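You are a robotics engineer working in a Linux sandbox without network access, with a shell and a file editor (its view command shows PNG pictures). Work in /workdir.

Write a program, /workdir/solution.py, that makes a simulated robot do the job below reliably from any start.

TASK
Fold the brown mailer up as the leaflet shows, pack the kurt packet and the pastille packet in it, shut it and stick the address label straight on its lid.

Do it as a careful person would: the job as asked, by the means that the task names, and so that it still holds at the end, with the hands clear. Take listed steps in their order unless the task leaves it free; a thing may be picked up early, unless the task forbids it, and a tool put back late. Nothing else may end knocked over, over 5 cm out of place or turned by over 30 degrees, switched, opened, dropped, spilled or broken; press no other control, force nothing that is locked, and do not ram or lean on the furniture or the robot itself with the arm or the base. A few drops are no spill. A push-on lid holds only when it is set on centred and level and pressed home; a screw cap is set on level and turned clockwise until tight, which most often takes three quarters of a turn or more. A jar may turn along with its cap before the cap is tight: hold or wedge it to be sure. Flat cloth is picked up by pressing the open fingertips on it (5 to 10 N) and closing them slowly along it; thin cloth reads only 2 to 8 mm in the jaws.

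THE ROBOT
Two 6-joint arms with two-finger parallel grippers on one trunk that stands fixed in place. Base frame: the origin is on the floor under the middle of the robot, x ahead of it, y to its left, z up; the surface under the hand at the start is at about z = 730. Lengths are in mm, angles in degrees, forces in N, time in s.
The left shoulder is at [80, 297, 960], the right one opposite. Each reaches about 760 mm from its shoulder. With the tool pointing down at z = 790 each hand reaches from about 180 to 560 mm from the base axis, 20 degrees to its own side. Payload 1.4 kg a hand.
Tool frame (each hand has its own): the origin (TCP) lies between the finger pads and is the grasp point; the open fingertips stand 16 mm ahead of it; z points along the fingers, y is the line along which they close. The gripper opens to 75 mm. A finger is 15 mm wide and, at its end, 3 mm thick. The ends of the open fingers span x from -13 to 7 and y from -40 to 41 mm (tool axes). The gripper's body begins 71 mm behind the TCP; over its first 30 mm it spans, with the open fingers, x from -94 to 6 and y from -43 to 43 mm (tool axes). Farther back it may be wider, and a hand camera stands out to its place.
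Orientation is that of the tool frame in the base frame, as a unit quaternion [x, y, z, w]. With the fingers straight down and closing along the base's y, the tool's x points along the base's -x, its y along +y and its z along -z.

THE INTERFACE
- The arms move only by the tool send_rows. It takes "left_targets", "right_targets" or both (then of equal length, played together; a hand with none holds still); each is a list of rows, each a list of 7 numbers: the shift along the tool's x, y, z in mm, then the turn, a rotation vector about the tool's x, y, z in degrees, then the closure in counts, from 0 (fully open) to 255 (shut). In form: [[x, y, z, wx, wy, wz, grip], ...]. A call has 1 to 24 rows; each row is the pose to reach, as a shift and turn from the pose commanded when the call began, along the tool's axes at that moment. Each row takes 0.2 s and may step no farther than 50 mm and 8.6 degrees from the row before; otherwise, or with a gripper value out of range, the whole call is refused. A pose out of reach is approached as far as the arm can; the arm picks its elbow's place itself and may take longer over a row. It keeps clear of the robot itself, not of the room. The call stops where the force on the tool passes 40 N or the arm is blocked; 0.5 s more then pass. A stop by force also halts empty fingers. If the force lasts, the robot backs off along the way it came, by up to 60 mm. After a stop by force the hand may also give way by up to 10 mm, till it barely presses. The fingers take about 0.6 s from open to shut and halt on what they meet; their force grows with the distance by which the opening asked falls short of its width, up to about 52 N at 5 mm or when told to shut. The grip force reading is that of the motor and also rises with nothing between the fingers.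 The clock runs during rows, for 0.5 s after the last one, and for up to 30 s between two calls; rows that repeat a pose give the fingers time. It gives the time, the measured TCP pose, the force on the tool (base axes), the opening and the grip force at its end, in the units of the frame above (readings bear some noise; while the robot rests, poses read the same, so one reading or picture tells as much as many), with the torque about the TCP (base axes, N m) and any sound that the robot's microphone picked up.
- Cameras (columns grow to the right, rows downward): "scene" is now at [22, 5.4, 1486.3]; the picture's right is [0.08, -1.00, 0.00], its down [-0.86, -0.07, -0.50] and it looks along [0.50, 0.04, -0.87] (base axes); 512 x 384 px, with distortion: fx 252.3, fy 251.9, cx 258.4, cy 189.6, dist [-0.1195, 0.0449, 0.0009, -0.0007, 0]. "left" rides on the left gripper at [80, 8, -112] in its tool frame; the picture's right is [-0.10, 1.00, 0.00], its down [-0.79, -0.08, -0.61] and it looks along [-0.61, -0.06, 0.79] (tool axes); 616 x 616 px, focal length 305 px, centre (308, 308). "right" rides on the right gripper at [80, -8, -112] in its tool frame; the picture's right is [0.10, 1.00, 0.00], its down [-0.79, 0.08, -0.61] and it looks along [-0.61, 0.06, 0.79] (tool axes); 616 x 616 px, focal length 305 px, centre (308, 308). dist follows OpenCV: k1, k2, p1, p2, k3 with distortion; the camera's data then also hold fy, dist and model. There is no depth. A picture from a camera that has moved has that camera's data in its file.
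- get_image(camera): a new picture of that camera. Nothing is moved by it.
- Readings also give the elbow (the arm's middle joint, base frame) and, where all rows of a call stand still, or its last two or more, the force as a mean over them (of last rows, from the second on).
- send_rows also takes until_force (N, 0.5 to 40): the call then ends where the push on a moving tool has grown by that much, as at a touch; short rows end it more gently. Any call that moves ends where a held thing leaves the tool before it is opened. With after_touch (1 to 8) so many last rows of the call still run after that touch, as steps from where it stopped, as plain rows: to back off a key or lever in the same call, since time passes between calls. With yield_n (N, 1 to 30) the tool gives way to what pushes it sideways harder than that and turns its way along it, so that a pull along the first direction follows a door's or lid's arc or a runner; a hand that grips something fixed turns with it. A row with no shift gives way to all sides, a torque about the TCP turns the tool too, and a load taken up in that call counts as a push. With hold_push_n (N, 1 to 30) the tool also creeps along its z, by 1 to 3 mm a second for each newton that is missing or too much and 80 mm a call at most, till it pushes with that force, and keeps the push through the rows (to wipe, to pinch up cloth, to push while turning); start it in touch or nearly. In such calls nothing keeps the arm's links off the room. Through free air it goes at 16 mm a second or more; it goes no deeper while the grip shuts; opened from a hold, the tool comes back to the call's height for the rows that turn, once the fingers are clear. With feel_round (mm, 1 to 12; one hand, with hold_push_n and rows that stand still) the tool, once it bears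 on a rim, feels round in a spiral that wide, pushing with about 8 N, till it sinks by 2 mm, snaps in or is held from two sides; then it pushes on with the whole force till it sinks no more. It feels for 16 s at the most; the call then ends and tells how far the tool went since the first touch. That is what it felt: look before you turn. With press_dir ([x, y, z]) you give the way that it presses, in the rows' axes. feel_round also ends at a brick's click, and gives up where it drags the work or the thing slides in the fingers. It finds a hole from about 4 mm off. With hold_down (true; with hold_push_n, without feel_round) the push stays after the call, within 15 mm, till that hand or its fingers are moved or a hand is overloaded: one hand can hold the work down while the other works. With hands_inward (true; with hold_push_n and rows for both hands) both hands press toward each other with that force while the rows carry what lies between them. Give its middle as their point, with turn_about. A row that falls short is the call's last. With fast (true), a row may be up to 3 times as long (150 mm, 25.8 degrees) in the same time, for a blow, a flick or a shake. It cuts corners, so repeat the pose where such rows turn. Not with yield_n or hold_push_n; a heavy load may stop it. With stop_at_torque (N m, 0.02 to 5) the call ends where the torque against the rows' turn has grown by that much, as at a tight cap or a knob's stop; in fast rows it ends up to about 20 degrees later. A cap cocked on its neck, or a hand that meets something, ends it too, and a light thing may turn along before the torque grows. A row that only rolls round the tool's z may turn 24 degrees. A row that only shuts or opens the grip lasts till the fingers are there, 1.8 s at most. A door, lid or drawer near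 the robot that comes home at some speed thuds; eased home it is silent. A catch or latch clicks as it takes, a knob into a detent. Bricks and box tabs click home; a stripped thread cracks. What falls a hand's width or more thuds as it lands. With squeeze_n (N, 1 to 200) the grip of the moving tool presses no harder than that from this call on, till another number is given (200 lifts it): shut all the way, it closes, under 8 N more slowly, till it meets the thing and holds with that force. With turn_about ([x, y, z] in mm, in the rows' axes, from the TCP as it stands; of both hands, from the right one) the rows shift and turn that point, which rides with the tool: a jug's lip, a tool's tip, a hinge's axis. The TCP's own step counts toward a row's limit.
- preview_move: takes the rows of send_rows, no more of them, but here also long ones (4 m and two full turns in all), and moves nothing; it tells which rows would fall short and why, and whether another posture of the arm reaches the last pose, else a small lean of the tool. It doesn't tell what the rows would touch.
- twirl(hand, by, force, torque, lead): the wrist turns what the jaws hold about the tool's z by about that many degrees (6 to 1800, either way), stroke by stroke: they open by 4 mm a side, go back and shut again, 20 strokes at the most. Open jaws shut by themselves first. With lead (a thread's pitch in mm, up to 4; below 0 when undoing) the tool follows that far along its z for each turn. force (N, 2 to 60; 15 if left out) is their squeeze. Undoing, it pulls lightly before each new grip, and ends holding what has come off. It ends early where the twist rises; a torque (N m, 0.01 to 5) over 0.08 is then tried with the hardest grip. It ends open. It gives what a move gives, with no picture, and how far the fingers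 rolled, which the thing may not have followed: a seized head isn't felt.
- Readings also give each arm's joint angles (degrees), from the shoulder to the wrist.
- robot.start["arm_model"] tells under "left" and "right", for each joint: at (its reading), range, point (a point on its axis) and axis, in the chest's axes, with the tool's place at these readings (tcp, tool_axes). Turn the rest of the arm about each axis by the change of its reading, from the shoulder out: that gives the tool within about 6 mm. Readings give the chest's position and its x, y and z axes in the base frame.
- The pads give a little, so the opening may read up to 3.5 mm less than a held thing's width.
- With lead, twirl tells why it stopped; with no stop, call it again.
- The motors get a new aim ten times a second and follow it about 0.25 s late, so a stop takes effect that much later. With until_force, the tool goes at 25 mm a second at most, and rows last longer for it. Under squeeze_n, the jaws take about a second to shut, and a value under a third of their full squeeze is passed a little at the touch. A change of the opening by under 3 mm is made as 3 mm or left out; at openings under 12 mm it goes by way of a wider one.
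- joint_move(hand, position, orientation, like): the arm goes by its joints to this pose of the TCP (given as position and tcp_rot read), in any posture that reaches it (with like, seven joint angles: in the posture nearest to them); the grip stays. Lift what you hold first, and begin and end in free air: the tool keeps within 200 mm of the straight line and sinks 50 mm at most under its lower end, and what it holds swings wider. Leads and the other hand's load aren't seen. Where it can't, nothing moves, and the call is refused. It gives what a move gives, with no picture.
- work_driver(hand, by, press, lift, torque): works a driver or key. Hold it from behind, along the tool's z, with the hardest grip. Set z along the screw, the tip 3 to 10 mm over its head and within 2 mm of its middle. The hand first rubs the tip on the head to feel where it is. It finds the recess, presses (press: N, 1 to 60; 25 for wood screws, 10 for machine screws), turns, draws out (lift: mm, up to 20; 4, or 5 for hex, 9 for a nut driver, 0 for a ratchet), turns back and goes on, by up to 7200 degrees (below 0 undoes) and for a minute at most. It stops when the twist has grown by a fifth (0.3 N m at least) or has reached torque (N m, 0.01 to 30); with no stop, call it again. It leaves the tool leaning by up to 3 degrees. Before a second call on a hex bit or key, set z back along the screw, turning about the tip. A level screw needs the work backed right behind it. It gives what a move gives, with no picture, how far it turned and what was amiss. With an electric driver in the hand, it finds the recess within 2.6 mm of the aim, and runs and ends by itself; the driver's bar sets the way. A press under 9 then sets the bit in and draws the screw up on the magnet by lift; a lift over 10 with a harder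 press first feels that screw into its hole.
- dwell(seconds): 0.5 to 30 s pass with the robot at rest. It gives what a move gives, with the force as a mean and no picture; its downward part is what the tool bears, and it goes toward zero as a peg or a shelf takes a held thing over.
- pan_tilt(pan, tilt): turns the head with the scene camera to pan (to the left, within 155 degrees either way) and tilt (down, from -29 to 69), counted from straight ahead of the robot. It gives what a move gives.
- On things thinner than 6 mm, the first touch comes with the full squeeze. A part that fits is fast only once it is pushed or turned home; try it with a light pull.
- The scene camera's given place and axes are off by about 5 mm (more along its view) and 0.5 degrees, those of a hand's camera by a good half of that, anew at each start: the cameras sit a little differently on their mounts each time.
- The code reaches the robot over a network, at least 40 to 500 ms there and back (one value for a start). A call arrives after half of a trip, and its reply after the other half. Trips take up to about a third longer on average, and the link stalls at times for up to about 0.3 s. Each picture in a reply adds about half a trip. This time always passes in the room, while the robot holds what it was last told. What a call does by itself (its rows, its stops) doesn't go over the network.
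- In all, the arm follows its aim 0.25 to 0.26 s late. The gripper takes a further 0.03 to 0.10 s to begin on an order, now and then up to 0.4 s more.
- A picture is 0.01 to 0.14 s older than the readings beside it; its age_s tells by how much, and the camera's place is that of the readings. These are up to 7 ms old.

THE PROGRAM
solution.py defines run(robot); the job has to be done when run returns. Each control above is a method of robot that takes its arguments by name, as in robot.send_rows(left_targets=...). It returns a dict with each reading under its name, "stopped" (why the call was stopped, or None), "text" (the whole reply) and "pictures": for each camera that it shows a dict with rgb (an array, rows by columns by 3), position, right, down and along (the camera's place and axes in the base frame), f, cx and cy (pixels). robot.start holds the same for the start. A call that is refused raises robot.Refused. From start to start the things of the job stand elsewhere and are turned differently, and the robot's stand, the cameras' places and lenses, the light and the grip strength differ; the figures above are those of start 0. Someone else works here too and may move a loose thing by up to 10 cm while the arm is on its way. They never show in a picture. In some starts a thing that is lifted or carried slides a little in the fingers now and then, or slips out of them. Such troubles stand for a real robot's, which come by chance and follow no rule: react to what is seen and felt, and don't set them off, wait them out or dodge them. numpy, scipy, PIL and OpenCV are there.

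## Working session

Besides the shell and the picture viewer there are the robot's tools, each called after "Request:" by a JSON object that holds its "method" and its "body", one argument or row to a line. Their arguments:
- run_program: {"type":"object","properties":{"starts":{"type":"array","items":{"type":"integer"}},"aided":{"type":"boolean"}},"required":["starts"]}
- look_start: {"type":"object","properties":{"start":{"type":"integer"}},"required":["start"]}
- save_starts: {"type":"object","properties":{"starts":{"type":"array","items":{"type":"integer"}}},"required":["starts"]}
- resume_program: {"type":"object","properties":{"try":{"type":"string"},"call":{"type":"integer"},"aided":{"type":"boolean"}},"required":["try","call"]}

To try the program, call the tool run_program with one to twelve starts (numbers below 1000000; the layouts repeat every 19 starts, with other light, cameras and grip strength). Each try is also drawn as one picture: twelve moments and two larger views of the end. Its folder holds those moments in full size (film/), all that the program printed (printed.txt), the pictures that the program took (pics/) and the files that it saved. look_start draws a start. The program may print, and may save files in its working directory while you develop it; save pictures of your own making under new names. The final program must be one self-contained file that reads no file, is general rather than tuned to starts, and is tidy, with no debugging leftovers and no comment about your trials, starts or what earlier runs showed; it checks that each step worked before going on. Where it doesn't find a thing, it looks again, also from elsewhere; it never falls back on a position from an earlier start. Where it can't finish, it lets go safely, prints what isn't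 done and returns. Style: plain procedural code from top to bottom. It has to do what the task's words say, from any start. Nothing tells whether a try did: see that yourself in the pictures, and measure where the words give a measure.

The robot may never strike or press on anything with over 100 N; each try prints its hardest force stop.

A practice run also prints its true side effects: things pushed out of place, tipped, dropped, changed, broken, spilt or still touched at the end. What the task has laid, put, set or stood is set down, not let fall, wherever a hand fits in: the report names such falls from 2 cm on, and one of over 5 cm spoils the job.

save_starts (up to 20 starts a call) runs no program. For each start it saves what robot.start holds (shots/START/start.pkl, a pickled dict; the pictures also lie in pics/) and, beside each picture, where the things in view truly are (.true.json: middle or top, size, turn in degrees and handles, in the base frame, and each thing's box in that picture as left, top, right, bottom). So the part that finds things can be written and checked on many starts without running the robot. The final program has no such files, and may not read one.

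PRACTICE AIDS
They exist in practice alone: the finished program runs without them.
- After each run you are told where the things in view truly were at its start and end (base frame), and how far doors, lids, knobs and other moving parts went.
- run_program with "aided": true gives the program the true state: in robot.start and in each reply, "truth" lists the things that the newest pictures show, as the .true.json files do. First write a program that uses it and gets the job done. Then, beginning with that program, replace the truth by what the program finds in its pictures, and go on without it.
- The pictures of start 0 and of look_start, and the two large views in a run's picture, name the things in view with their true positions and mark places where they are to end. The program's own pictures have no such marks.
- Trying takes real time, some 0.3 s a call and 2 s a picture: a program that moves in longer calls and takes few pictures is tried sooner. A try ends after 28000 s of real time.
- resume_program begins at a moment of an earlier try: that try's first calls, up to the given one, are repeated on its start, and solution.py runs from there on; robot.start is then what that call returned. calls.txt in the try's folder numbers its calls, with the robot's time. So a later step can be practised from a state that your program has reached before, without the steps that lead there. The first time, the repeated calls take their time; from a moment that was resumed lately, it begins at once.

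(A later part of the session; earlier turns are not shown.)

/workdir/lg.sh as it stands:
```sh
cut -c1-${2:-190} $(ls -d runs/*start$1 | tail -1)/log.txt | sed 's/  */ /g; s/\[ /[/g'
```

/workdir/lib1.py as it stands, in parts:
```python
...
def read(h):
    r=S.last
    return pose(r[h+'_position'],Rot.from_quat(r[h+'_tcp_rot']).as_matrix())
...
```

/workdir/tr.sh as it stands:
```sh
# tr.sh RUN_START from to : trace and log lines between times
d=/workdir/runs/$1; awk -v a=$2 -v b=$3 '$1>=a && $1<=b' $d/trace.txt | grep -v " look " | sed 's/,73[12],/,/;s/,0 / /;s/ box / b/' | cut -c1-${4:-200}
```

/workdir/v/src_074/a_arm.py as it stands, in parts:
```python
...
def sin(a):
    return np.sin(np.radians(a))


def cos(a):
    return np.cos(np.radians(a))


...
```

View /workdir/runs/074_start259/look23.jpg

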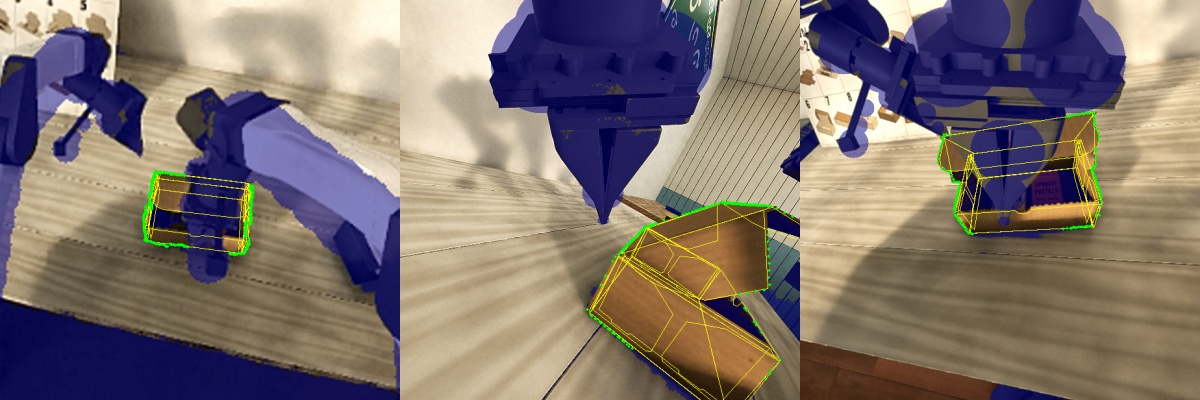

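```bash
cd /workdir; cat > pk.py <<'E'
import sys,re,glob,ast,numpy as np
for d in sorted(glob.glob('runs/%s_start*'%sys.argv[1])):
    L=open(d+'/log.txt').read().split('\n')
    try: T=[l for l in open(d+'/trace.txt') if ' pack_both ' in l]
    except: continue
    A=[l for l in L if l.startswith('  area')]
    out=[]
    for a,t in zip(A,T):
        m=re.search(r'box (-?\d+),(-?\d+),(-?\d+),(-?\d+)',t);x,y,_,yaw=map(float,m.groups())
        if '{' not in a: continue
        p=ast.literal_eval(a[a.index('{'):]);dx,dy=p['centre'][0]-x,p['centre'][1]-y;c,s=np.cos(np.radians(yaw)),np.sin(np.radians(yaw))
        out.append('%s x%.0f y%.0f z%.0f yaw%.0f'%(p['name'][:4],c*dx+s*dy,-s*dx+c*dy,p['centre'][2],(p['yaw']-yaw+90)%180-90))
    print(d[5:],out)
E
python3 pk.py 074; python3 pk.py 071; sh tr.sh 074_start251 317 345 200; sh tr.sh 074_start254 273 296 200; sh lg.sh 251 240 | grep TEXT;  sh lg.sh 254 240 | grep TEXT
```

```text
074_start251 ['kurt x-25 y0 z743 yaw-2', 'past x37 y2 z742 yaw-2']
074_start253 ['kurt x-42 y-8 z743 yaw2', 'past x36 y1 z742 yaw0']
074_start254 ['kurt x-410 y-127 z740 yaw46', 'kurt x-26 y0 z743 yaw-1', 'past x36 y-4 z742 yaw0']
074_start255 ['kurt x-24 y1 z743 yaw-1', 'past x38 y-2 z742 yaw0']
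074_start256 ['kurt x-27 y4 z743 yaw-2', 'past x38 y-3 z742 yaw-2']
074_start258 ['kurt x-25 y3 z743 yaw-1', 'past x36 y-4 z742 yaw0']
074_start259 ['kurt x-26 y-1 z743 yaw-1', 'past x36 y-7 z742 yaw0']
074_start262 []
074_start264 []
074_start267 []
074_start271 ['kurt x-27 y2 z743 yaw-1', 'past x-461 y95 z739 yaw80', 'past x-461 y95 z739 yaw80', 'past x-461 y95 z739 yaw80', 'past x35 y3 z742 yaw0']
074_start276 []
071_start239 ['kurt x-28 y1 z743 yaw-1', 'past x34 y2 z742 yaw0']
071_start242 []
071_start243 ['kurt x-27 y1 z743 yaw-2', 'past x-357 y-67 z739 yaw65', 'past x35 y-3 z742 yaw-1']
071_start244 ['kurt x-24 y-3 z743 yaw-3', 'past x36 y-1 z742 yaw-2']
071_start245 []
071_start246 []
071_start247 ['kurt x-23 y-1 z743 yaw-2', 'past x35 y2 z742 yaw-1']
071_start248 ['kurt x-388 y-97 z740 yaw-19', 'kurt x-24 y3 z743 yaw-2', 'past x36 y-2 z742 yaw-1']
071_start249 ['kurt x-25 y1 z743 yaw-1', 'past x36 y2 z742 yaw-1']
071_start250 ['kurt x-23 y2 z743 yaw-3', 'past x-407 y119 z739 yaw35', 'past x38 y1 z742 yaw-1']
071_start252 []
071_start257 []
321.7 fold_ears L -165,-130,33 o-2,-12,-5 f1,2,1 w0 R -12,-20,25 o3,-10,-2 f-1,2,2 w0 b426,-27,-88 
328.6 fold_ears L -127,-36,101 o2,6,3 f1,-2,-3 w0 R -15,-13,5 o0,-3,-1 f0,2,19 w0 b426,-27,-88 B40 F53 feL86
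331.5 fold_ears L -166,108,35 o-2,-4 f1,1,2 w0 b426,-27,-88,0 
333.3 fold_ears STOP L -133,105,11 o0,0 f1,-11,3 w0 b426,-28,-88,0 B46 beL1
336.0 recover L -196,107,125 o-5,5,-5 f1,-1,-4 w20 R 22,-23,132 o-5,1,2 f-1,-2,-3 w20 b426,-30,-88 
343.4 fold_ears L -162,107,35 o1,-5 f-1,1,2 w0 R -11,-19,25 o3,-9,-2 f-1,2,3 w0 b426,-30,-88,0 
276.9 fold_ears L -163,-135,32 o-2,-13,-6 f0,1,2 w0 R -13,-21,22 o1,-10,-5 f0,0,2 w0 b431,-25,-89 
283.5 fold_ears L -126,-40,100 o2,5,3 f2,-1,-4 w0 R -18,-13,3 o-4,-2,-3 f-1,3,18 w0 b431,-25,-89 F52 feL86
286.1 fold_ears L -168,104,35 o-2,-5 f1,1,2 w0 b431,-25,-89,0 
287.7 fold_ears STOP L -144,99,9 o0,0 f2,-12,3 w0 b432,-28,-90,0 B40 beL3
290.2 recover L -207,98,120 o-2,2,-10 f1,0,-4 w20 R 14,-20,127 o-2,2,-3 f-1,-2,-4 w20 b430,-33,-90 B41 beL1 tR0
 TEXT 333.3 ['stopped in row 6 (right hand): the force on the tool passed its limit at 40 N (the readings are from after the stop); the commanded pose is now the measured one']
 TEXT 412.3 ['heard: click, click']
 TEXT 448.7 ['heard: click, click']
 TEXT 287.7 ['stopped in row 6 (right hand): the force on the tool passed its limit at 40 N (the readings are from after the stop); the commanded pose is now the measured one']
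 TEXT 360.0 ['heard: click, click']
 TEXT 389.2 ['heard: click, click']
 TEXT 538.1 ['stopped in row 17 (right hand): the held thing left the tool; the commanded pose is now the measured one']
```

```bash
cd /workdir; grep -H "STOP" runs/0[67]*_start*/trace.txt | sed 's/runs\///; s/\/trace.txt:/ /; s/ box / b/' | cut -c1-175 | grep -v "^06[0-4]" | tail -50; grep -h "stopped in row" runs/074*/log.txt | cut -c1-110 | sort -k2 -n | head -40
```

```text
071_start248 508.1 take_packet STOP L -380,-115,102 o0,0,0 f0,0,1 w27 b467,40,731,-89,0 
071_start249 93.1 drag STOP L -106,25,3 o0,0,0 f5,3,-2 w0 R 108,-10,2 o0,0,0 f0,-8,9 w0 b305,-37,731,-67,0 
071_start252 385.0 hold_ends STOP L -49,-60,42 o0,0,0 f0,-3,3 w2 b447,13,731,-90,0 
071_start252 386.7 recover STOP L -61,-43,41 o0,0,0 f0,-3,0 w50 R 87,11,34 o0,0,0 f-1,5,5 w20 b425,6,737,-90,3 beR85 oL38
071_start252 407.2 take_front STOP L -184,-66,187 o0,0,0 f-3,7,2 w70 R 85,17,144 o0,0,0 f-5,4,1 w36 b410,-7,771,-113,38 
071_start252 426.8 take_front STOP L -146,12,170 o0,0,0 f1,-14,-6 w69 R 26,22,136 o0,0,0 f9,-5,-2 w36 b410,-7,771,-113,38 
071_start252 439.9 overview STOP L -147,14,169 o0,0,0 f0,3,2 w75 R 24,24,138 o0,0,0 f-5,3,1 w56 b410,-7,771,-113,38 
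071_start252 445.1 take_front STOP L -147,14,170 o0,0,0 f0,-1,0 w69 R 25,24,138 o0,0,0 f0,0,1 w36 b410,-7,771,-113,38 
071_start252 457.8 overview STOP L -146,15,170 o0,0,0 f0,-9,-4 w75 R 24,25,138 o0,0,0 f3,-3,-2 w56 b410,-7,771,-113,38 
073_start247 558.7 backed STOP R 1,-12,100 o0,0,0 f-2,1,2 w41 L -1,69,47 o0,0,0 f0,0,1 w0 b445,52,731,-85,0 lid65 tuck124
073_start247 614.9 backed STOP R 3,-14,94 o0,0,0 f-2,1,1 w42 L -1,68,46 o0,0,0 f1,1,-1 w0 b438,53,731,-86,0 lid69 tuck122
074_start251 333.3 fold_ears STOP L -133,105,11 o0,0,0 f1,-11,3 w0 b426,-28,731,-88,0 B46 beL1
074_start253 489.2 drop_tabs STOP L -95,-72,73 o0,0,0 f-2,-2,6 w8 b458,-32,740,-91,8 iL108 tL73
074_start253 729.1 backed STOP R 7,23,165 o0,0,0 f0,0,0 w61 L -83,105,73 o0,0,0 f0,-1,-1 w0 b432,64,731,-87,0 B91 lid22 tuck62 wL63 wR52
074_start253 811.7 slide_between STOP L 84,36,87 o0,0,0 f-5,-9,-1 w0 R 315,44,198 o0,0,0 f5,-8,-3 w0 b432,116,731,-111,0 lid-46 tuck68 wR33
074_start253 813.4 recover STOP L 84,36,85 o0,0,0 f-1,-2,3 w20 R 316,41,201 o0,0,0 f6,-7,-3 w20 b433,116,731,-111,0 lid-47 wR36
074_start253 815.2 recover STOP L 85,36,79 o0,0,0 f0,1,2 w28 b433,116,731,-111,0 lid-44 wR42
074_start253 819.4 recover STOP L 107,18,65 o0,0,0 f-3,-3,-2 w36 b433,116,731,-111,0 wR38
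074_start253 828.3 recover STOP L 111,16,57 o0,0,0 f-6,-8,3 w43 R 342,54,198 o0,0,0 f0,1,0 w36 b433,116,731,-111,0 lid-46 wR41
074_start253 829.9 recover STOP L 112,18,57 o0,0,0 f1,0,0 w51 b433,116,731,-111,0 wR42
074_start253 833.9 recover STOP L 133,5,48 o0,0,0 f5,8,-1 w60 b433,116,731,-110,0 lid-44 wR43
074_start254 287.7 fold_ears STOP L -144,99,9 o0,0,0 f2,-12,3 w0 b432,-28,732,-90,0 B40 beL3
074_start255 437.7 drop_tabs STOP R 97,-64,72 o0,0,0 f2,-4,6 w8 b431,55,734,-89,2 iR97 tL81 tR84
074_start256 66.6 drag STOP L 101,-44,5 o0,0,0 f0,-8,-1 w0 R -93,46,6 o0,0,0 f-1,3,2 w0 b450,-32,731,75,0 
074_start256 392.2 drop_tabs STOP R 97,-65,72 o0,0,0 f2,-5,5 w9 b432,48,734,-89,2 iR90 tR91
074_start259 388.6 drop_tabs STOP L -92,-74,69 o0,0,0 f-2,-4,7 w9 b441,0,735,-94,3 
074_start262 384.9 overview STOP L -16,85,209 o0,0,0 f4,5,2 w45 R 504,-291,256 o0,0,0 f4,1,4 w52 b385,35,754,-81,20 
074_start262 392.3 carry_round STOP R 500,-291,257 o0,0,0 f5,1,3 w60 L 31,-266,216 o0,0,0 f-4,-1,-1 w54 b385,35,754,-81,20 
074_start264 311.9 fold_ears STOP L -161,-124,57 o0,0,0 f1,-1,4 w0 R -15,-17,23 o0,0,0 f0,0,3 w0 b421,-28,731,-90,0 
074_start264 341.8 fold_ears STOP L -165,-131,62 o0,0,0 f0,1,4 w0 R -12,-22,54 o0,0,0 f0,2,2 w0 b419,-31,732,-88,0 
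074_start267 455.6 recover STOP L -87,19,48 o0,0,0 f1,-2,8 w38 R 94,12,40 o0,0,0 f1,0,-1 w19 b442,-38,731,-98,0 beL89 beR86 feL89 feR68 iL103 oL89 oR33 tL24
074_start271 506.4 seek STOP L -420,87,148 o0,0,0 f-1,2,-3 w74 b468,39,731,-91,0 
074_start271 508.6 recover STOP L -436,86,120 o0,0,0 f-7,16,1 w74 R 212,-30,149 o0,0,0 f1,0,0 w32 b468,39,731,-91,0 
074_start271 510.5 recover STOP L -435,84,117 o0,0,0 f-3,7,-2 w74 b468,39,731,-91,0 
074_start271 514.1 recover STOP L -436,82,105 o0,0,0 f-3,8,-3 w74 b468,39,731,-91,0 
074_start271 552.7 seek STOP L -421,86,163 o0,0,0 f3,-9,-2 w74 b468,39,731,-91,0 
074_start271 554.8 recover STOP L -431,89,119 o0,0,0 f9,-26,-10 w74 R 246,-31,145 o0,0,0 f1,0,1 w48 b468,39,731,-91,0 
074_start271 557.8 recover STOP L -439,78,84 o0,0,0 f-5,13,-2 w74 b468,39,731,-91,0 
074_start271 561.5 recover STOP L -438,78,88 o0,0,0 f-3,9,-3 w74 b468,39,731,-91,0 
074_start271 601.1 seek STOP L -417,77,75 o0,0,0 f-1,4,-5 w74 b468,39,731,-91,0 
074_start271 603.2 recover STOP L -420,82,84 o0,0,0 f-1,7,-4 w74 R 290,-32,146 o0,0,0 f1,1,0 w64 b468,39,731,-91,0 
074_start271 605.1 recover STOP L -421,84,86 o0,0,0 f-1,2,-6 w74 b468,39,731,-91,0 
074_start271 608.8 recover STOP L -421,84,81 o0,0,0 f0,1,-6 w74 b468,39,731,-91,0 
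074_start271 761.4 backed STOP R 8,25,156 o0,0,0 f0,-1,0 w61 L -66,108,67 o0,0,0 f0,0,0 w0 b425,60,731,-89,0 lid24 tuck57 wL79 wR79
074_start271 790.9 slide_between STOP L 109,68,124 o0,0,0 f3,-13,-1 w0 R -53,299,120 o0,0,0 f9,-4,-5 w0 b454,-46,731,-176,0 lid-33 tR93 wR35
074_start271 792.4 recover STOP L 107,72,132 o0,0,0 f2,-16,-2 w19 R -44,303,106 o0,0,0 f12,-4,-1 w19 b454,-48,731,-175,0 lid-31 tuck28 wR37
074_start271 812.6 slide_between STOP L 124,85,134 o0,0,0 f-1,-16,0 w0 R 108,245,165 o0,0,0 f10,-6,-4 w0 b449,-71,731,-160,0 lid-36 wR22
074_start271 813.7 recover STOP L 123,87,137 o0,0,0 f-1,-11,-1 w19 R 106,245,167 o0,0,0 f8,-4,-3 w19 b449,-72,731,-160,0 lid-35 wR15
074_start271 815.2 recover STOP L 123,88,138 o0,0,0 f0,-7,1 w27 b449,-72,731,-160,0 lid-36 wR13
074_start276 527.3 roll_over STOP R 95,-93,65 o0,0,0 f11,-6,0 w30 b429,177,732,-91,0 oR30
  TEXT 66.6 ['stopped in row 18 (right hand): the force on the tool passed its limit at 40 N (the readings are
  TEXT 287.7 ['stopped in row 6 (right hand): the force on the tool passed its limit at 40 N (the readings are
  TEXT 333.3 ['stopped in row 6 (right hand): the force on the tool passed its limit at 40 N (the readings are
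  TEXT 388.6 ['stopped in row 8 (left hand): the force on the tool passed its limit at 42 N (the readings are 
  TEXT 392.2 ['heard: click, click', 'stopped in row 8 (right hand): the force on the tool passed its limit at
  TEXT 437.7 ['heard: click, click', 'stopped in row 8 (right hand): the force on the tool passed its limit at
  TEXT 489.2 ['stopped in row 8 (left hand): the force on the tool passed its limit at 44 N (the readings are 
  TEXT 506.4 ['stopped in row 3 (left hand): the force on the tool passed its limit at 40 N (the readings are 
  TEXT 508.6 ['stopped in row 6 (left hand): the force on the tool passed its limit at 40 N (the readings are 
  TEXT 510.5 ['stopped in row 6 (left hand): the force on the tool passed its limit at 40 N (the readings are 
  TEXT 514.1 ['stopped in row 6 (left hand): the force on the tool passed its limit at 40 N (the readings are 
  TEXT 538.1 ['stopped in row 17 (right hand): the held thing left the tool; the commanded pose is now the mea
  TEXT 539.1 ['stopped in row 16 (right hand): the held thing left the tool; the commanded pose is now the mea
  TEXT 552.7 ['stopped in row 3 (left hand): the force on the tool passed its limit at 40 N (the readings are 
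  TEXT 554.8 ["left hand out of reach, approached as far as the arm can: row 6 (row 6: the arm can't take that
  TEXT 557.8 ['stopped in row 8 (left hand): the force on the tool passed its limit at 40 N (the readings are 
  TEXT 561.5 ['stopped in row 7 (left hand): the force on the tool passed its limit at 40 N (the readings are 
  TEXT 577.4 ['stopped in row 6 (right hand): the held thing left the tool; the commanded pose is now the meas
  TEXT 601.1 ["left hand out of reach, approached as far as the arm can: row 1 (row 1: the arm can't take that
  TEXT 603.2 ['stopped in row 7 (left hand): the force on the tool passed its limit at 40 N (the readings are 
  TEXT 605.1 ['stopped in row 7 (left hand): the force on the tool passed its limit at 40 N (the readings are 
  TEXT 608.8 ['stopped in row 6 (left hand): the force on the tool passed its limit at 40 N (the readings are 
  TEXT 729.1 ['stopped in row 6 (right hand): the held thing left the tool; the commanded pose is now the meas
  TEXT 761.4 ['stopped in row 5 (right hand): the held thing left the tool; the commanded pose is now the meas
  TEXT 829.9 ['left hand out of reach, approached as far as the arm can: row 4 (row 4: the arm would meet the 
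```

```bash
cd /workdir; for s in 258 255 259; do echo "== $s"; sh lg.sh $s 150 | grep -v "beyond reach" | grep -E "^ (roll|eased|pressed|seated|again|let go|TEXT|[0-9] \[)|^CHECKPOINT (lock|pack|shut|wings)|^ \{"  | sed -n '/roll l/,$p' | cut -c1-150 | head -34; done; sed -n 1,85p src/b_model.py | head -60
```

```text
== 258
 roll l t366.5 o90.3 t69.9 i110.2 F88.0 B88.0 tab x91.7 z3.6 tip [-92 1 9] tilt -1 w8.6 g50 boxtilt 2 z -763 -763 3.0
 eased l t367.6 o90.2 t70.7 i109.3 F88.0 B88.0 tab x91.6 z3.5 tip [-91 1 10] tilt -1 w9.2 g6 boxtilt 2 z -763 -763 3.0
 TEXT 369.8 ['heard: click, click']
 pressed19 l t369.8 o90.4 t80.0 i100.3 F88.0 B88.0 tab x91.6 z2.4 tip [-91 -58 71] tilt 1 w10.4 g6 boxtilt 2 z -763 -763 2.0
 seated l t371.3 o90.1 t79.8 i99.4 F88.0 B88.0 tab x90.4 z2.4 tip [-84 -56 73] tilt 1 w24.4 g0 boxtilt 1 z -763 -763 1.0
 let go l t373.4 o89.6 t79.3 i100.0 F88.0 B88.0 tab x90.6 z2.6 tip [-87 -39 147] tilt 2 w24.4 g0 boxtilt 1 z -763 -763 1.0
CHECKPOINT lockL 379.3
 {tL79, oR28, feR84, oL90, beR86, iL100, beL90}
 roll r t401.0 o89.9 t75.4 i104.9 F88.8 B89.0 tab x91.8 z3.0 tip [104 -1 10] tilt 1 w8.6 g36 boxtilt 0 z 0.0 -763 0.0
 eased r t402.1 o89.9 t75.5 i104.7 F88.8 B89.0 tab x91.6 z3.0 tip [104 -1 10] tilt 1 w8.6 g35 boxtilt 0 z 0.0 -763 0.0
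 TEXT 404.4 ['heard: click, click']
 pressed19 r t404.4 o90.4 t83.9 i96.5 F88.7 B89.0 tab x91.7 z1.9 tip [101 -64 67] tilt 1 w9.6 g5 boxtilt 0 z 0.0 -763 0.0
 seated r t405.8 o89.6 t84.2 i95.1 F88.7 B89.0 tab x90.5 z2.0 tip [95 -63 70] tilt 1 w24.4 g0 boxtilt 0 z 0.0 -763 0.0
 let go r t407.9 o89.6 t84.1 i95.2 F87.0 B89.0 tab x90.5 z2.0 tip [101 -43 147] tilt 3 w24.6 g0 boxtilt 0 z -763 -763 0.0
CHECKPOINT lockR 417.1
 {tR84, tL77, oR90, iR95, oL90, iL102, beR90, beL90, lid3}
CHECKPOINT pack 469.1
 {tL77, tR84, oL90, iL102, oR90, iR95, beL90, beR90, lid3}
CHECKPOINT wings 501.4
 {wL88, wR88, tL77, tR84, tuck14, feL90, oL90, iL102, oR90, iR95, lid42}
 TEXT 539.1 ['stopped in row 16 (right hand): the held thing left the tool; the commanded pose is now the measured one']
CHECKPOINT shut 561.5
 {tR84, tL77, oR90, oL90, wR89, iR95, wL89, iL102, lid91, F89, tuck89, B91}
 {lid91, F89, tuck88, tR84, tL77, wR89, wL89, iR95, iL102, oR90, B91, oL90}
 {}
== 255
 roll l t385.4 o90.0 t65.0 i114.8 F91.2 B88.0 tab x91.6 z4.2 tip [-95 1 12] tilt 0 w8.4 g58 boxtilt 4 z 0.0 -763 5.0
 eased l t386.4 o90.2 t64.3 i115.5 F91.2 B88.0 tab x91.7 z4.2 tip [-95 2 13] tilt 0 w9.1 g7 boxtilt 5 z 0.0 -763 5.0
 pressed19 l t388.8 o90.4 t76.1 i104.1 F91.2 B88.0 tab x91.6 z2.8 tip [-91 -61 70] tilt 1 w9.7 g7 boxtilt 5 z 0.0 -763 6.0
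 again l t391.8 o90.3 t78.7 i101.7 F91.3 B88.0 tab x91.8 z2.5 tip [-90 -58 74] tilt 3 w8.9 g58 boxtilt 3 z 0.0 -763 4.0
 eased l t392.9 o90.2 t78.3 i102.0 F91.2 B88.0 tab x91.7 z2.6 tip [-90 -58 74] tilt 3 w9.7 g10 boxtilt 3 z 0.0 -763 4.0
 pressed19 l t395.2 o89.8 t79.5 i100.9 F90.8 B88.0 tab x91.8 z2.5 tip [-90 -62 69] tilt 3 w9.7 g10 boxtilt 5 z 0.0 -763 6.0
 TEXT 396.9 ['heard: click, click']
 again l t398.2 o90.0 t80.1 i100.3 F91.0 B88.0 tab x91.7 z2.4 tip [-91 -57 73] tilt 3 w9.1 g57 boxtilt 3 z 1.0 -763 3.0
 eased l t399.3 o89.7 t80.0 i100.3 F91.0 B88.0 tab x91.6 z2.5 tip [-91 -57 74] tilt 3 w9.9 g8 boxtilt 3 z 1.0 -763 3.0
 pressed22 l t401.6 o89.7 t81.1 i99.2 F90.9 B88.0 tab x91.6 z2.3 tip [-89 -63 69] tilt 3 w9.9 g6 boxtilt 6 z 0.0 -763 6.0
 seated l t403.3 o89.6 t82.4 i96.9 F88.0 B83.9 tab x90.5 z2.2 tip [-84 -58 72] tilt 3 w23.6 g0 boxtilt 3 z -763 8.0 3.0
 let go l t405.6 o89.6 t82.4 i96.9 F88.0 B88.0 tab x90.5 z2.2 tip [-93 -42 149] tilt 4 w23.8 g0 boxtilt 3 z -763 -763 3.0
CHECKPOINT lockL 411.5
 {tL82, oR30, feR86, beR86, oL90, iL97, beL90}
 roll r t434.3 o90.1 t70.9 i109.2 F90.8 B89.0 tab x91.7 z3.5 tip [100 3 10] tilt -0 w8.6 g37 boxtilt 0 z 0.0 -763 0.0
 eased r t435.4 o90.0 t71.1 i109.1 F90.8 B89.0 tab x91.8 z3.5 tip [100 4 10] tilt -0 w8.6 g37 boxtilt 0 z 0.0 -763 0.0
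 TEXT 437.7 ['heard: click, click', 'stopped in row 8 (right hand): the force on the tool passed its limit at 44 N (the readings are from after the s
 pressed19 r t437.7 o89.7 t83.6 i96.8 F90.8 B89.0 tab x91.7 z2.0 tip [100 -60 72] tilt -0 w8.7 g37 boxtilt 2 z 0.0 -763 3.0
 seated r t439.4 o89.5 t92.2 i87.2 F90.8 B89.0 tab x90.5 z1.0 tip [94 -61 67] tilt 1 w23.6 g0 boxtilt 2 z 0.0 -763 3.0
 let go r t441.6 o89.6 t91.0 i88.4 F87.0 B89.0 tab x90.5 z1.1 tip [97 -44 138] tilt 2 w23.8 g0 boxtilt 3 z -763 -763 4.0
CHECKPOINT lockR 455.3
 {tR91, tL80, oR90, iR88, oL90, iL99, beR90, beL90, lid1}
CHECKPOINT pack 505.7
 {tL80, tR91, oL90, iL99, oR90, iR88, beL90, beR90, lid1, F91}
CHECKPOINT wings 538.6
 {wL88, wR88, tL80, tR91, tuck16, oL90, iL99, oR90, iR89, lid42, F91, B91}
CHECKPOINT shut 596.1
 {tL80, tR90, oL90, oR90, wL89, iL100, wR89, iR89, lid91, F89, tuck89, B91}
 {lid91, F89, tuck88, tR90, tL80, wR89, wL89, iR89, iL100, B91, oR90, oL90}
 {}
== 259
 roll l t384.8 o90.0 t75.1 i105.2 F88.0 B88.0 tab x91.8 z3.0 tip [-101 -3 7] tilt 2 w8.5 g54 boxtilt 0 z -763 -763 0.0
 eased l t385.9 o90.0 t75.5 i104.7 F88.0 B88.0 tab x91.6 z3.0 tip [-101 -3 7] tilt 1 w9.2 g7 boxtilt 0 z -763 -763 0.0
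 TEXT 388.6 ['stopped in row 8 (left hand): the force on the tool passed its limit at 42 N (the readings are from after the stop); the commanded pose
 pressed19 l t388.6 o89.8 t75.5 i104.7 F88.0 B88.0 tab x91.6 z3.0 tip [-97 -68 69] tilt 2 w9.5 g4 boxtilt 3 z -763 -763 4.0
 again l t391.1 o90.4 t76.7 i103.6 F88.0 B88.0 tab x91.7 z2.8 tip [-96 -66 70] tilt 3 w9.0 g55 boxtilt 3 z -763 -763 3.0
 eased l t392.3 o90.1 t77.1 i103.2 F88.0 B88.0 tab x91.7 z2.8 tip [-97 -66 70] tilt 3 w9.7 g9 boxtilt 3 z -763 -763 3.0
 pressed16 l t394.5 o90.3 t77.2 i103.0 F88.0 B88.0 tab x91.6 z2.7 tip [-95 -68 66] tilt 4 w9.7 g9 boxtilt 4 z -763 -763 4.0
 again l t397.7 o90.4 t78.1 i102.2 F88.0 B88.0 tab x91.7 z2.6 tip [-96 -66 68] tilt 3 w9.1 g55 boxtilt 2 z -763 -763 0.0
 eased l t398.7 o90.2 t78.4 i101.9 F88.0 B88.0 tab x91.7 z2.6 tip [-96 -66 68] tilt 4 w9.9 g7 boxtilt 2 z -763 -763 0.0
 pressed20 l t400.9 o90.4 t78.6 i101.6 F88.0 B88.0 tab x91.6 z2.5 tip [-98 -71 64] tilt 4 w9.9 g5 boxtilt 4 z -763 -763 4.0
 TEXT 403.1 ['heard: click, click']
 again l t404.3 o90.4 t79.3 i101.1 F88.0 B88.0 tab x91.8 z2.5 tip [-97 -65 68] tilt 3 w9.1 g55 boxtilt 2 z -763 -763 1.0
 eased l t405.3 o90.3 t79.3 i101.0 F88.0 B88.0 tab x91.6 z2.5 tip [-98 -65 68] tilt 3 w9.8 g9 boxtilt 2 z -763 -763 1.0
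 pressed24 l t407.7 o90.3 t79.3 i101.0 F88.0 B88.0 tab x91.6 z2.5 tip [-99 -70 63] tilt 3 w9.8 g6 boxtilt 4 z -763 -763 4.0
 seated l t409.3 o89.9 t78.9 i100.4 F84.1 B88.0 tab x90.6 z2.6 tip [-93 -69 63] tilt 4 w23.5 g0 boxtilt 3 z 2.0 -763 3.0
 let go l t411.5 o89.6 t79.1 i100.1 F88.0 B88.0 tab x90.4 z2.6 tip [-93 -60 142] tilt 7 w23.8 g0 boxtilt 3 z -763 -763 3.0
CHECKPOINT lockL 421.1
 {tL79, oR36, feR83, feL90, beR86, oL90}
 roll r t441.0 o90.0 t68.4 i111.6 F86.5 B89.0 tab x91.7 z3.8 tip [92 13 19] tilt -0 w8.5 g43 boxtilt 0 z 0.0 -763 0.0
 eased r t442.1 o90.0 t70.2 i109.8 F86.5 B89.0 tab x91.6 z3.6 tip [92 13 19] tilt -0 w9.2 g7 boxtilt 0 z 0.0 -763 0.0
 TEXT 444.3 ['heard: click, click']
 pressed19 r t444.3 o89.6 t90.9 i89.5 F87.7 B89.0 tab x91.6 z1.1 tip [93 -49 73] tilt -0 w9.5 g7 boxtilt 0 z 0.0 -763 0.0
 seated r t445.7 o89.5 t90.8 i88.5 F87.0 B87.8 tab x90.4 z1.2 tip [85 -49 74] tilt -0 w24.4 g0 boxtilt 0 z -763 0.0 0.0
 let go r t447.8 o89.6 t90.8 i88.6 F87.0 B89.0 tab x90.5 z1.2 tip [93 -33 144] tilt 1 w24.5 g0 boxtilt 0 z -763 -763 0.0
CHECKPOINT lockR 457.6
 {tR91, tL78, oR90, oL90, iR89, iL101, beR90, beL90}
CHECKPOINT pack 508.9
 {tL78, tR91, oL90, iL101, oR90, beL90, iR89, beR90}
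CHECKPOINT wings 540.6
 {wL87, wR87, tL78, feL90, tR90, tuck15, oL90, iL101, oR90, iR89, lid40, F90}
 TEXT 577.4 ['stopped in row 6 (right hand): the held thing left the tool; the commanded pose is now the measured one']
CHECKPOINT shut 600.8
 {tL79, tR90, wL89, wR89, oL90, oR90, iL100, lid83, tuck96, F90, B91}
 {lid83, tuck96, F89, tR90, tL79, wR89, wL89, iL100, B91, oR90, oL90}

# ---------------------------------------------------------------- the mailer's shape
# Its own axes: x to its right, y from the front wall to the lid, origin under the base's middle.

def arc(x, y, radius, start, end, n):
    return [(x + radius * cos(a), y + radius * sin(a)) for a in np.linspace(start, end, n)]


def blank_panels():
    """For each panel: its parent, a point of its crease, the way it points and its outline when flat."""
    panels = {
        'base': (None, (0, 0), (0, 0), [(-98, -64), (98, -64), (98, 64), (-98, 64)]),
        'front': ('base', (0, -64), (0, -1),
                  [(-95, -64), (-95, -126.3)] + arc(0, -126.3, 11, 180, 0, 5) + [(95, -126.3), (95, -64)]),
        'back': ('base', (0, 64), (0, 1), [(-95, 64), (95, 64), (95, 127), (-95, 127)]),
        'lid': ('back', (0, 127), (0, 1), [(-87, 127), (87, 127), (87, 251.6), (-87, 251.6)]),
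        'tuck': ('lid', (0, 251.6), (0, 1),
                 [(-83.3, 251.6), (83.3, 251.6)] + arc(61.3, 286, 22, 0, 90, 4) + arc(-61.3, 286, 22, 90, 180, 4))}
    ear = [(95, 66.5), (152, 67.5), (155.3, 70.5), (155.3, 109), (132, 122.5), (95, 125)]
    wing = [(87, 129), (97, 131), (105, 134.5), (113, 140), (122, 149), (131, 163), (141.3, 181), (141.3, 225.5), (87, 245)]
    inner = [(168.2, -61), (229.3, -58.5), (229.3, -44), (231.5, -43), (231.5, -24.5), (229.3, -23.5)]
    inner += [(x, -y) for x, y in reversed(inner)]
    for side, s in ACROSS.items():
        for name, parent, crease, outline in (
                ('front ear', 'front', 95, [(x, -y) for x, y in ear]), ('back ear', 'back', 95, ear),
                ('wing', 'lid', 87, wing),
                ('outer', 'base', 98.2, [(98.2, -65.3), (161.2, -65.3), (161.2, 65.3), (98.2, 65.3)]),
                ('top', side + ' outer', 161.2, [(161.2, -61.5), (168.2, -61.5), (168.2, 61.5), (161.2, 61.5)]),
                ('inner', side + ' top', 168.2, inner)):
            panels[side + ' ' + name] = (parent, (s * crease, 0), (s, 0), [(s * x, y) for x, y in outline])
    return {name: SimpleNamespace(parent=parent, crease=vec(*crease, CARD / 2), out=vec(*out, 0), outline=np.array(outline, float))
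            for name, (parent, crease, out, outline) in panels.items()}


ACROSS = {'left': -1.0, 'right': 1.0}
CARD = 3.0
PANELS = blank_panels()
PLACE = ('x', 'y', 'yaw')
PACKING_PLACE, SHUTTING_PLACE = vec(463, 40, -90), vec(443, 55, -88)


def frames(box):
    """For each panel, the pose that takes its flat points to where they are in the room."""
    poses = {'base': pose([box['x'], box['y'], TABLE], rz(box['yaw']))}
    for name, panel in PANELS.items():
        if panel.parent:
            R = ry(-panel.out[0] * box[name]) if panel.out[0] else rx(panel.out[1] * box[name])
            poses[name] = poses[panel.parent] @ pose(panel.crease - R @ panel.crease, R)
    return poses


def on_panel(name, p, **angles):
    return apply(frames({**S.box, **angles})[name], p)


def at(x, y, z):
    return on_panel('base', (x, y, z))


def along(x, y, z):
```

```bash
cd /workdir; for s in 251 253 254 255 256 258 259 271 276; do echo "== $s"; sh lg.sh $s 150 | grep -v "beyond reach" | grep -E "^ (pressed|seated)|^[0-9]+ \[" | awk '/^[0-9]/{print prev, "| F", $0; prev=""; next} {if(prev!="")print prev; prev=$0} END{if(prev!="")print prev}' | sed 's/ F8.*tip/ tip/; s/ F9.*tip/ tip/; s/ z .* |/ |/' | cut -c1-130; sh lg.sh $s | grep -A1 "CHECKPOINT pack" | tail -1;  done; sh tr.sh 074_start258 364 408 150
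```

```text
== 251
 pressed19 l t412.3 o90.4 t88.7 i91.7 tip [-95 -52 69] tilt 2 w12.0 g7 boxtilt 2 | F 2 [-5.1, 1.8, 29.5]
 seated l t413.8 o89.6 t92.0 i88.1 tip [-90 -51 73] tilt 3 w23.8 g0 boxtilt 2 z -763 -763 0.0
 pressed19 r t448.7 o90.4 t91.7 i88.7 tip [97 -54 69] tilt 1 w10.0 g7 boxtilt 0 | F 2 [-10.1, -1.3, 34.3]
 seated r t450.2 o89.6 t92.7 i86.6 tip [90 -54 71] tilt 1 w24.0 g0 boxtilt 0 z -763 -763 0.0
 {tL90, tR93, feL90, oL90, iL90, oR90, beL90, iR87, beR90}
== 253
 pressed19 l t489.2 o90.3 t72.7 i107.5 tip [-89 -77 73] tilt 1 w8.6 g39 boxtilt 8 | F 0 [-2.4, 1.9, 6.4]
 pressed16 l t496.5 o89.8 t74.1 i106.2 tip [-88 -83 69] tilt 2 w8.6 g39 boxtilt 12 | F 0 [-5.3, -2.4, 29.8]
 pressed18 l t503.7 o89.8 t74.8 i105.5 tip [-89 -83 68] tilt 2 w8.6 g39 boxtilt 12 | F 0 [-5.5, -2.7, 30.7]
 pressed20 l t511.6 o89.6 t91.8 i88.6 tip [-88 -84 66] tilt 2 w9.7 g6 boxtilt 13 | F 2 [-3.6, -4.1, 29.4]
 seated l t513.3 o89.5 t93.0 i86.3 tip [-81 -80 70] tilt 3 w24.5 g0 boxtilt 10 z -763 -763 10.0
 pressed19 r t554.6 o89.6 t90.0 i90.4 tip [102 -73 66] tilt -0 w8.6 g36 boxtilt 3 | F 2 [-6.8, -1.0, 39.1]
 seated r t556.3 o89.6 t93.5 i86.4 tip [94 -70 71] tilt 2 w23.8 g0 boxtilt 2 z 0.0 -763 2.0
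 {tL92, tR91, feL90, oL90, iL87, oR90, iR88, beL90, beR90}
== 254
 pressed19 l t360.0 o90.4 t79.6 i100.7 tip [-92 -61 71] tilt 2 w10.2 g7 boxtilt 1 | F 2 [-9.3, 4.1, 32.6]
 seated l t361.3 o90.1 t78.9 i100.4 tip [-87 -58 74] tilt 2 w24.1 g0 boxtilt 1 z -763 -763 0.0
 pressed19 r t392.9 o90.0 t91.5 i88.9 tip [98 -52 66] tilt -0 w9.9 g4 boxtilt 0 | F 2 [-7.7, 1.7, 31.0]
 seated r t394.3 o89.5 t92.0 i87.4 tip [93 -51 69] tilt -1 w23.5 g0 boxtilt 0 z 0.0 -763 0.0
 {tL76, tR90, oL90, iL103, oR90, beL90, iR89, lid3}
== 255
 pressed19 l t388.8 o90.4 t76.1 i104.1 tip [-91 -61 70] tilt 1 w9.7 g7 boxtilt 5 | F 0 [-7.1, 2.3, 32.0]
 pressed19 l t395.2 o89.8 t79.5 i100.9 tip [-90 -62 69] tilt 3 w9.7 g10 boxtilt 5 | F 0 [-3.9, -4.0, 29.2]
 pressed22 l t401.6 o89.7 t81.1 i99.2 tip [-89 -63 69] tilt 3 w9.9 g6 boxtilt 6 | F 2 [-3.5, -4.1, 30.6]
 seated l t403.3 o89.6 t82.4 i96.9 tip [-84 -58 72] tilt 3 w23.6 g0 boxtilt 3 z -763 8.0 3.0
 pressed19 r t437.7 o89.7 t83.6 i96.8 tip [100 -60 72] tilt -0 w8.7 g37 boxtilt 2 | F 2 [-3.5, -2.5, 5.5]
 seated r t439.4 o89.5 t92.2 i87.2 tip [94 -61 67] tilt 1 w23.6 g0 boxtilt 2 z 0.0 -763 3.0
 {tL80, tR91, oL90, iL99, oR90, iR88, beL90, beR90, lid1, F91}
== 256
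 pressed19 l t360.4 o90.4 t92.6 i87.8 tip [-94 -61 68] tilt 2 w10.2 g8 boxtilt 1 | F 2 [-6.6, 1.7, 31.8]
 seated l t361.8 o89.5 t93.8 i85.5 tip [-89 -58 71] tilt 2 w24.3 g0 boxtilt 1 z -763 -763 0.0
 pressed19 r t392.2 o89.7 t90.9 i89.6 tip [96 -64 72] tilt -0 w9.0 g25 boxtilt 2 | F 2 [-5.0, -1.8, 4.9]
 seated r t393.8 o89.5 t93.0 i86.4 tip [91 -61 68] tilt 1 w24.0 g0 boxtilt 1 z -763 -763 3.0
 {tL94, tR92, oL90, iL86, oR90, iR87, beL90, beR90, lid4}
== 258
 pressed19 l t369.8 o90.4 t80.0 i100.3 tip [-91 -58 71] tilt 1 w10.4 g6 boxtilt 2 | F 2 [-9.3, 3.0, 33.3]
 seated l t371.3 o90.1 t79.8 i99.4 tip [-84 -56 73] tilt 1 w24.4 g0 boxtilt 1 z -763 -763 1.0
 pressed19 r t404.4 o90.4 t83.9 i96.5 tip [101 -64 67] tilt 1 w9.6 g5 boxtilt 0 | F 2 [-10.7, -2.2, 34.4]
 seated r t405.8 o89.6 t84.2 i95.1 tip [95 -63 70] tilt 1 w24.4 g0 boxtilt 0 z 0.0 -763 0.0
 {tL77, tR84, oL90, iL102, oR90, iR95, beL90, beR90, lid3}
== 259
 pressed19 l t388.6 o89.8 t75.5 i104.7 tip [-97 -68 69] tilt 2 w9.5 g4 boxtilt 3 | F 0 [-3.7, 2.5, 6.8]
 pressed16 l t394.5 o90.3 t77.2 i103.0 tip [-95 -68 66] tilt 4 w9.7 g9 boxtilt 4 | F 0 [-5.1, -0.5, 28.4]
 pressed20 l t400.9 o90.4 t78.6 i101.6 tip [-98 -71 64] tilt 4 w9.9 g5 boxtilt 4 | F 0 [-2.5, -1.6, 27.2]
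 pressed24 l t407.7 o90.3 t79.3 i101.0 tip [-99 -70 63] tilt 3 w9.8 g6 boxtilt 4 | F 2 [-3.5, -3.2, 33.6]
 seated l t409.3 o89.9 t78.9 i100.4 tip [-93 -69 63] tilt 4 w23.5 g0 boxtilt 3 z 2.0 -763 3.0
 pressed19 r t444.3 o89.6 t90.9 i89.5 tip [93 -49 73] tilt -0 w9.5 g7 boxtilt 0 | F 2 [-2.4, 3.7, 27.8]
 seated r t445.7 o89.5 t90.8 i88.5 tip [85 -49 74] tilt -0 w24.4 g0 boxtilt 0 z -763 0.0 0.0
 {tL78, tR91, oL90, iL101, oR90, beL90, iR89, beR90}
== 271
 pressed19 l t393.6 o90.4 t81.9 i98.5 tip [-94 -72 65] tilt 1 w10.0 g7 boxtilt 3 | F 2 [-7.2, 1.3, 32.4]
 seated l t395.2 o90.2 t83.9 i95.4 tip [-87 -71 69] tilt 3 w23.8 g0 boxtilt 2 z 0.0 -763 2.0
 pressed19 r t430.2 o90.4 t92.7 i87.7 tip [94 -63 74] tilt -1 w10.7 g6 boxtilt 0 | F 2 [-4.8, 1.0, 25.5]
 seated r t431.8 o89.6 t93.3 i86.1 tip [88 -65 73] tilt -0 w24.4 g0 boxtilt 0 z 0.0 -763 0.0
 {tL82, feL90, oL90, iL97, beL90, F89}
== 276
 pressed19 l t495.1 o90.4 t84.5 i95.9 tip [-98 -62 67] tilt 1 w10.2 g7 boxtilt 2 | F 2 [-8.3, 1.5, 34.7]
 seated l t497.0 o89.9 t87.6 i91.8 tip [-94 -59 69] tilt 3 w24.1 g0 boxtilt 1 z 1.0 -763 0.0
366.5 roll_over L -97,-3,9 o1,-26,-14 f2,-4,13 w8 R 92,13,44 o5,2,5 f-1,1 w2 b427,-32,735,-90,2 beL90 beR93 feL90 feR86 iL110 oL90 oR36 tL70
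367.6 drop_tabs L -96,-3,10 o1,-24,-13 f2,-4,12 w9 b428,-32,735,-90,2 iL109 tL71
369.8 drop_tabs L -95,-63,71 o4,-12,4 f-2,-9,33 w10 b432,-35,735,-93,2 beR92 feR85 iL100 oR32 tL80
371.3 drop_tabs L -88,-60,73 o10,-9,6 f0,-9,27 w24 b432,-34,734,-93,1 feR84 iL99 oR27
373.4 drop_tabs L -92,-43,147 o5,4,5 f0,-2,-5 w24 b431,-31,734,-92,1 beR91 iL100 oR25 tL79
376.1 lock_left_side R 83,-26,164 o-5,5,9 f1,1,-4 w30 b430,-31,-92 B87 F90
378.2 lock_left_side L -204,-46,150 o-3,2 f0,-9,-3 w24 R 202,-24,148 o4,1,-2 f0,-8,-2 w30 b430,-31,-92,0 beR86 oR28
383.0 take_side L -93,-39,100 o3,-5 f0,1,3 w40 b430,-31,-92,0 
385.7 take_side L -96,-14,41 o2,-1,1 f-1,-5,2 w8 b430,-34,-94 iL101
388.4 slide_by_side L -96,-12,42 o4,1,2 f5,5,7 w8 b429,50,733,-89,1 
392.9 roll_over R 249,-9,52 o0,-11,-6 f-1,2,2 w30 b429,50,733,-89,1 oR29
401.0 roll_over R 98,-4,10 o-3,-23,-13 f-4,-2,12 w8 L -95,-12,42 o2,1,2 f4,3,8 w8 b431,54,-88 F89 beR90 feR90 iL102 iR105 oR90 tL78 tR75
402.1 drop_tabs R 99,-3,10 o-3,-22,-13 f-5,-2,11 w8 b431,54,-88 tR76
404.4 drop_tabs R 96,-67,67 o-7,-18 f2,-11,34 w9 b434,56,-87,0 iR96 tR84
405.8 drop_tabs R 90,-65,70 o-11,-16,3 f0,-11,27 w24 b435,55,-87 iR95
407.9 drop_tabs R 96,-46,147 o-5,3,5 f0,-1,-4 w24 b434,55,-87 
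```

```bash
cd /workdir; sh tr.sh 074_start253 625 800 165; sh lg.sh 253 200 | grep -v "beyond reach" | sed -n '/CHECKPOINT pack/,$p' | grep -E "LOOK|FAILED|done|square|most" | head -14
```

```text
626.6 pack_both L -204,-39,128 o-5,1,-2 f-1,9,1 w55 b483,33,-94 
633.4 slide_between L -142,-31,47 o0,-1,-1 f0,2,4 w0 R 148,-40,43 o4,-8,-5 f0,1,4 w0 b483,33,-94 
637.7 slide_between L -147,-27,49 o0,2 f1,-2,-5 w0 R 139,-38,47 o-1,0,-2 f-2,7,-4 w0 b472,44,-88,0 
640.0 slide_between L -202,-26,150 o1,1 f1,-10,-1 w0 R 196,-38,151 o-1,1,1 f0,-11,-2 w0 b472,44,-88,0 
646.7 fold_wings L -182,64,158 o0,0,3 f2,-15,-3 w49 R 182,65,159 o0,0,4 f0,-15,-3 w49 b472,44,-88 
649.8 fold_wings L -121,65,147 o4,-1,1 f0,0,3 w2 R 123,61,150 o-6,-1,5 f1,-8 w2 b473,44,-87,0 lid1
653.9 fold_wings L -84,30,148 o-1,4,2 f-5,-8 w2 R 84,27,151 o-2,3,5 f7,-7,1 w2 b474,45,-87,0 lid0 wL93 wR93
657.0 fold_wings L -85,-16,104 o-1,0,4 f1,-1,9 w2 R 82,-18,105 o-3,1,5 f0,0,8 w2 b472,45,-87 iL88 lid43 wL94 wR95
660.1 bend_tuck R 155,-61,152 o0,1,4 f-4,3,-4 w24 L -88,-17,104 o0,0,5 f1,-3,10 w2 b472,45,-87 B90 lid42 wL87 wR87
663.4 take_tuck R 129,-52,199 o0,2 f-1,-3,4 w69 b472,45,-87,0 F90
666.3 take_tuck R 62,-42,182 o-2,-2,-1 f2,-6,3 w2 b474,46,-87 tuck-2
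669.2 bend_tuck L -151,-54,154 o1,3,6 f2,4,-3 w24 R 62,-40,183 o-2,-1 f3,-7,4 w2 b473,47,-87,0 iR89 lid41 tuck0
676.8 bend_tuck R 131,-69,180 o0,2,-1 f-3,6,-6 w45 b477,46,-88 lid43 tuck18 wL88 wR88
684.2 slide_between L -144,-41,47 o-1,-9,-1 f1,0,2 w0 R 145,-37,44 o2,-6,-4 f0,1,2 w0 b477,46,-88 
688.6 slide_between L -144,-33,50 o0,4,2 f1,-2,-5 w0 R 141,-34,46 o-1,0,-2 f-3,7,-4 w0 b454,60,-88 lid37 wL86 wR87
691.1 slide_between L -202,-36,150 o0,1 f3,-10,-2 w0 R 198,-33,151 o-1,1,1 f1,-11,-1 w0 b454,60,-88,0 
697.2 backed R 2,-105,207 o-2,-3,2 f8,-9,-3 w0 L -133,81,99 o-1,-1,2 f1,-15 w0 b454,60,-88,0 B91
699.9 backed L -4,70,46 o-1,0,1 f0,11,-2 w0 R 1,-71,185 o-3,3,4 f8,-11,-2 w0 b453,60,-88 
704.9 backed R -3,-77,145 o-4,4,5 f6,-10,-1 w0 L -3,71,46 o0,3,1 f1,6,-2 w0 b455,59,-87 B90 lid27 tuck69 wL81 wR80
707.5 backed R 1,-111,179 o0,-3,1 f-6,9,2 w0 L -134,85,92 o-1,1,-4 f0,-4,-2 w0 b455,59,-87 tuck60
715.0 backed R 17,-28,237 o1,1,-4 f-9,9,4 w45 L -134,82,91 o-1,-2,-5 f-1,13,-2 w0 b455,59,-87 
718.0 backed L -3,72,51 o-1,2,6 f2,10,-1 w0 R 3,-11,193 o1,1,3 f-1,-1,4 w51 b455,59,-87 
720.1 backed R 5,-8,150 o2,17,19 f-2,0,11 w57 L -2,72,47 o0,3,3 f1,12 w0 b455,60,733,-87,1 lid26 tuck99 wL80
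722.2 backed R 1,-10,142 o-2,24,48 f0,-2,14 w56 L -2,71,47 o0,2,2 f1,11 w0 b455,60,-87,0 lid29 tuck110 wL82 wR81
724.4 backed R 2,-30,109 o-5,12,33 f3,-7,15 w56 L -3,81,46 o-3,17,1 f0,7,-2 w0 b460,63,741,-88,9 B89 lid61 tR95 tuck97 wL88 wR88
726.6 backed R -2,8,132 o-13,38,42 f-6,8,7 w64 L -2,72,45 o-5,14 f0,-2,-2 w0 b466,67,-89,0 B90 iR86 lid36 tL91 tR94 tuck85 wL86 wR86
729.1 backed STOP R 7,23,165 o0,0 f0,0,0 w61 L -83,105,73 o0,0,0 f0,-1,-1 w0 b432,64,-87,0 B91 lid22 tuck62 wL63 wR52
731.7 recover L -149,110,128 o-3,5,-2 f1,-10,-2 w20 R 30,25,164 o0,1,-1 f-7,8,1 w69 b431,62,-88 tL92 wL61
741.8 slide_between L 55,-116,46 o4,0,-3 f0,-1,4 w0 R 30,173,49 o-2,4,1 f-1,1,5 w52 b441,85,754,177,21 B89 lid-71 tuck130 wL52
746.1 slide_between L 38,-102,49 o-3,-1,1 f1,2,-6 w0 R 29,182,50 o-1,-3,2 f-6,-5,-5 w52 b454,102,775,-180,43 B90 lid-44 tR93 tuck123
748.4 slide_between L 0,-272,150 o-1,-1 f10,2,-1 w0 R 14,125,158 o-20,-2,8 f9,0,-1 w52 b444,-9,746,-173,8 lid-46 tL91 tuck95
754.4 recover L 1,-299,151 o0,-2,1 f10,1,-2 w20 R 32,152,148 o0,0,-2 f-11,-1 w60 b442,-10,-174,0 lid-50 tuck72
757.4 overview L 214,-552,250 o1,-1,-5 f3,5,-6 w20 R 315,464,253 o1,0,-2 f2,-6,-5 w60 b442,-11,-174 
764.7 slide_between L 12,-32,19 o-8,17,-15 f-9,4,9 w0 R 113,91,37 o15,3,-11 f-2,2,3 w0 b442,-8,-172 F88
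795.1 slide_between L -74,-43,51 o1,6,3 f3,1,-6 w0 R 198,57,43 o10,-7,-5 f-2,4,-4 w0 b432,116,-111 F89 iL89 iR89 tL90 tR90 wR53
797.4 slide_between L -125,-70,149 o2,2,-1 f5,-8,-2 w0 R 240,87,152 o-1,0,2 f4,-10,-1 w0 b432,116,-111 lid-37 wL59
 square up {'x': np.float64(476.1010826715291), 'y': np.float64(25.3860609446324), 'yaw': np.float64(-94.58571861413607)} [463. 40. -90.]
 LOOK 19 t641 share 0.90 x 467(472) y 37(44) yaw -88(-88)
 most 52 72
 LOOK 20 t678 share 0.95 x 470(477) y 39(46) yaw -88(-88) left wing 87(88) right wing 88(88) lid 46(43) tuck 18(18)
 square up {'x': np.float64(469.89738585165287), 'y': np.float64(39.37267145726574), 'yaw': np.float64(-88.18900138818553)} [443. 55. -88.]
 LOOK 21 t692 share 0.70 x 445(454) y 53(60) yaw -88(-88)
 done t704.9 B90.4 lid27.3 tuck69.0 wL81.2 wR80.3 box [455. 59. -87.] 731.0 0 r[3 -83 145] off[-4 4 5] rot[2 1 0] f[6 -10 -1] w0.0/0.0 g42 dq [0.2 -0.7 0.1 -1.5 0.4 0.1]
 LOOK 22 t709 share 0.86 x 447(455) y 52(59) yaw -87(-87) lid 28(27) tuck 58(60)
 done t726.6 B90.5 lid36.5 tuck84.8 wL86.2 wR85.8 box [466. 67. -89.] 731.0 0 r[4 2 132] off[-12 38 42] rot[11 3 -1] f[-6 8 7] w64.4/62.0 g16 dq [-0. -1.9 -1.1 -6.1 5.9 -1.6]
 FAILED an arm met something
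 LOOK 23 t735 share 0.61 x 423(431) y 55(62) yaw -89(-88) lid 24(22) tuck 59(62)
 FAILED {'lid': 24}
 square up {'x': np.float64(422.8008754546509), 'y': np.float64(55.09320532792696), 'yaw': np.float64(-89.49938491855654)} [443. 55. -88.]
 LOOK 24 t750 share 0.07 x 412(442) y 25(-9) yaw -93(-175)
```

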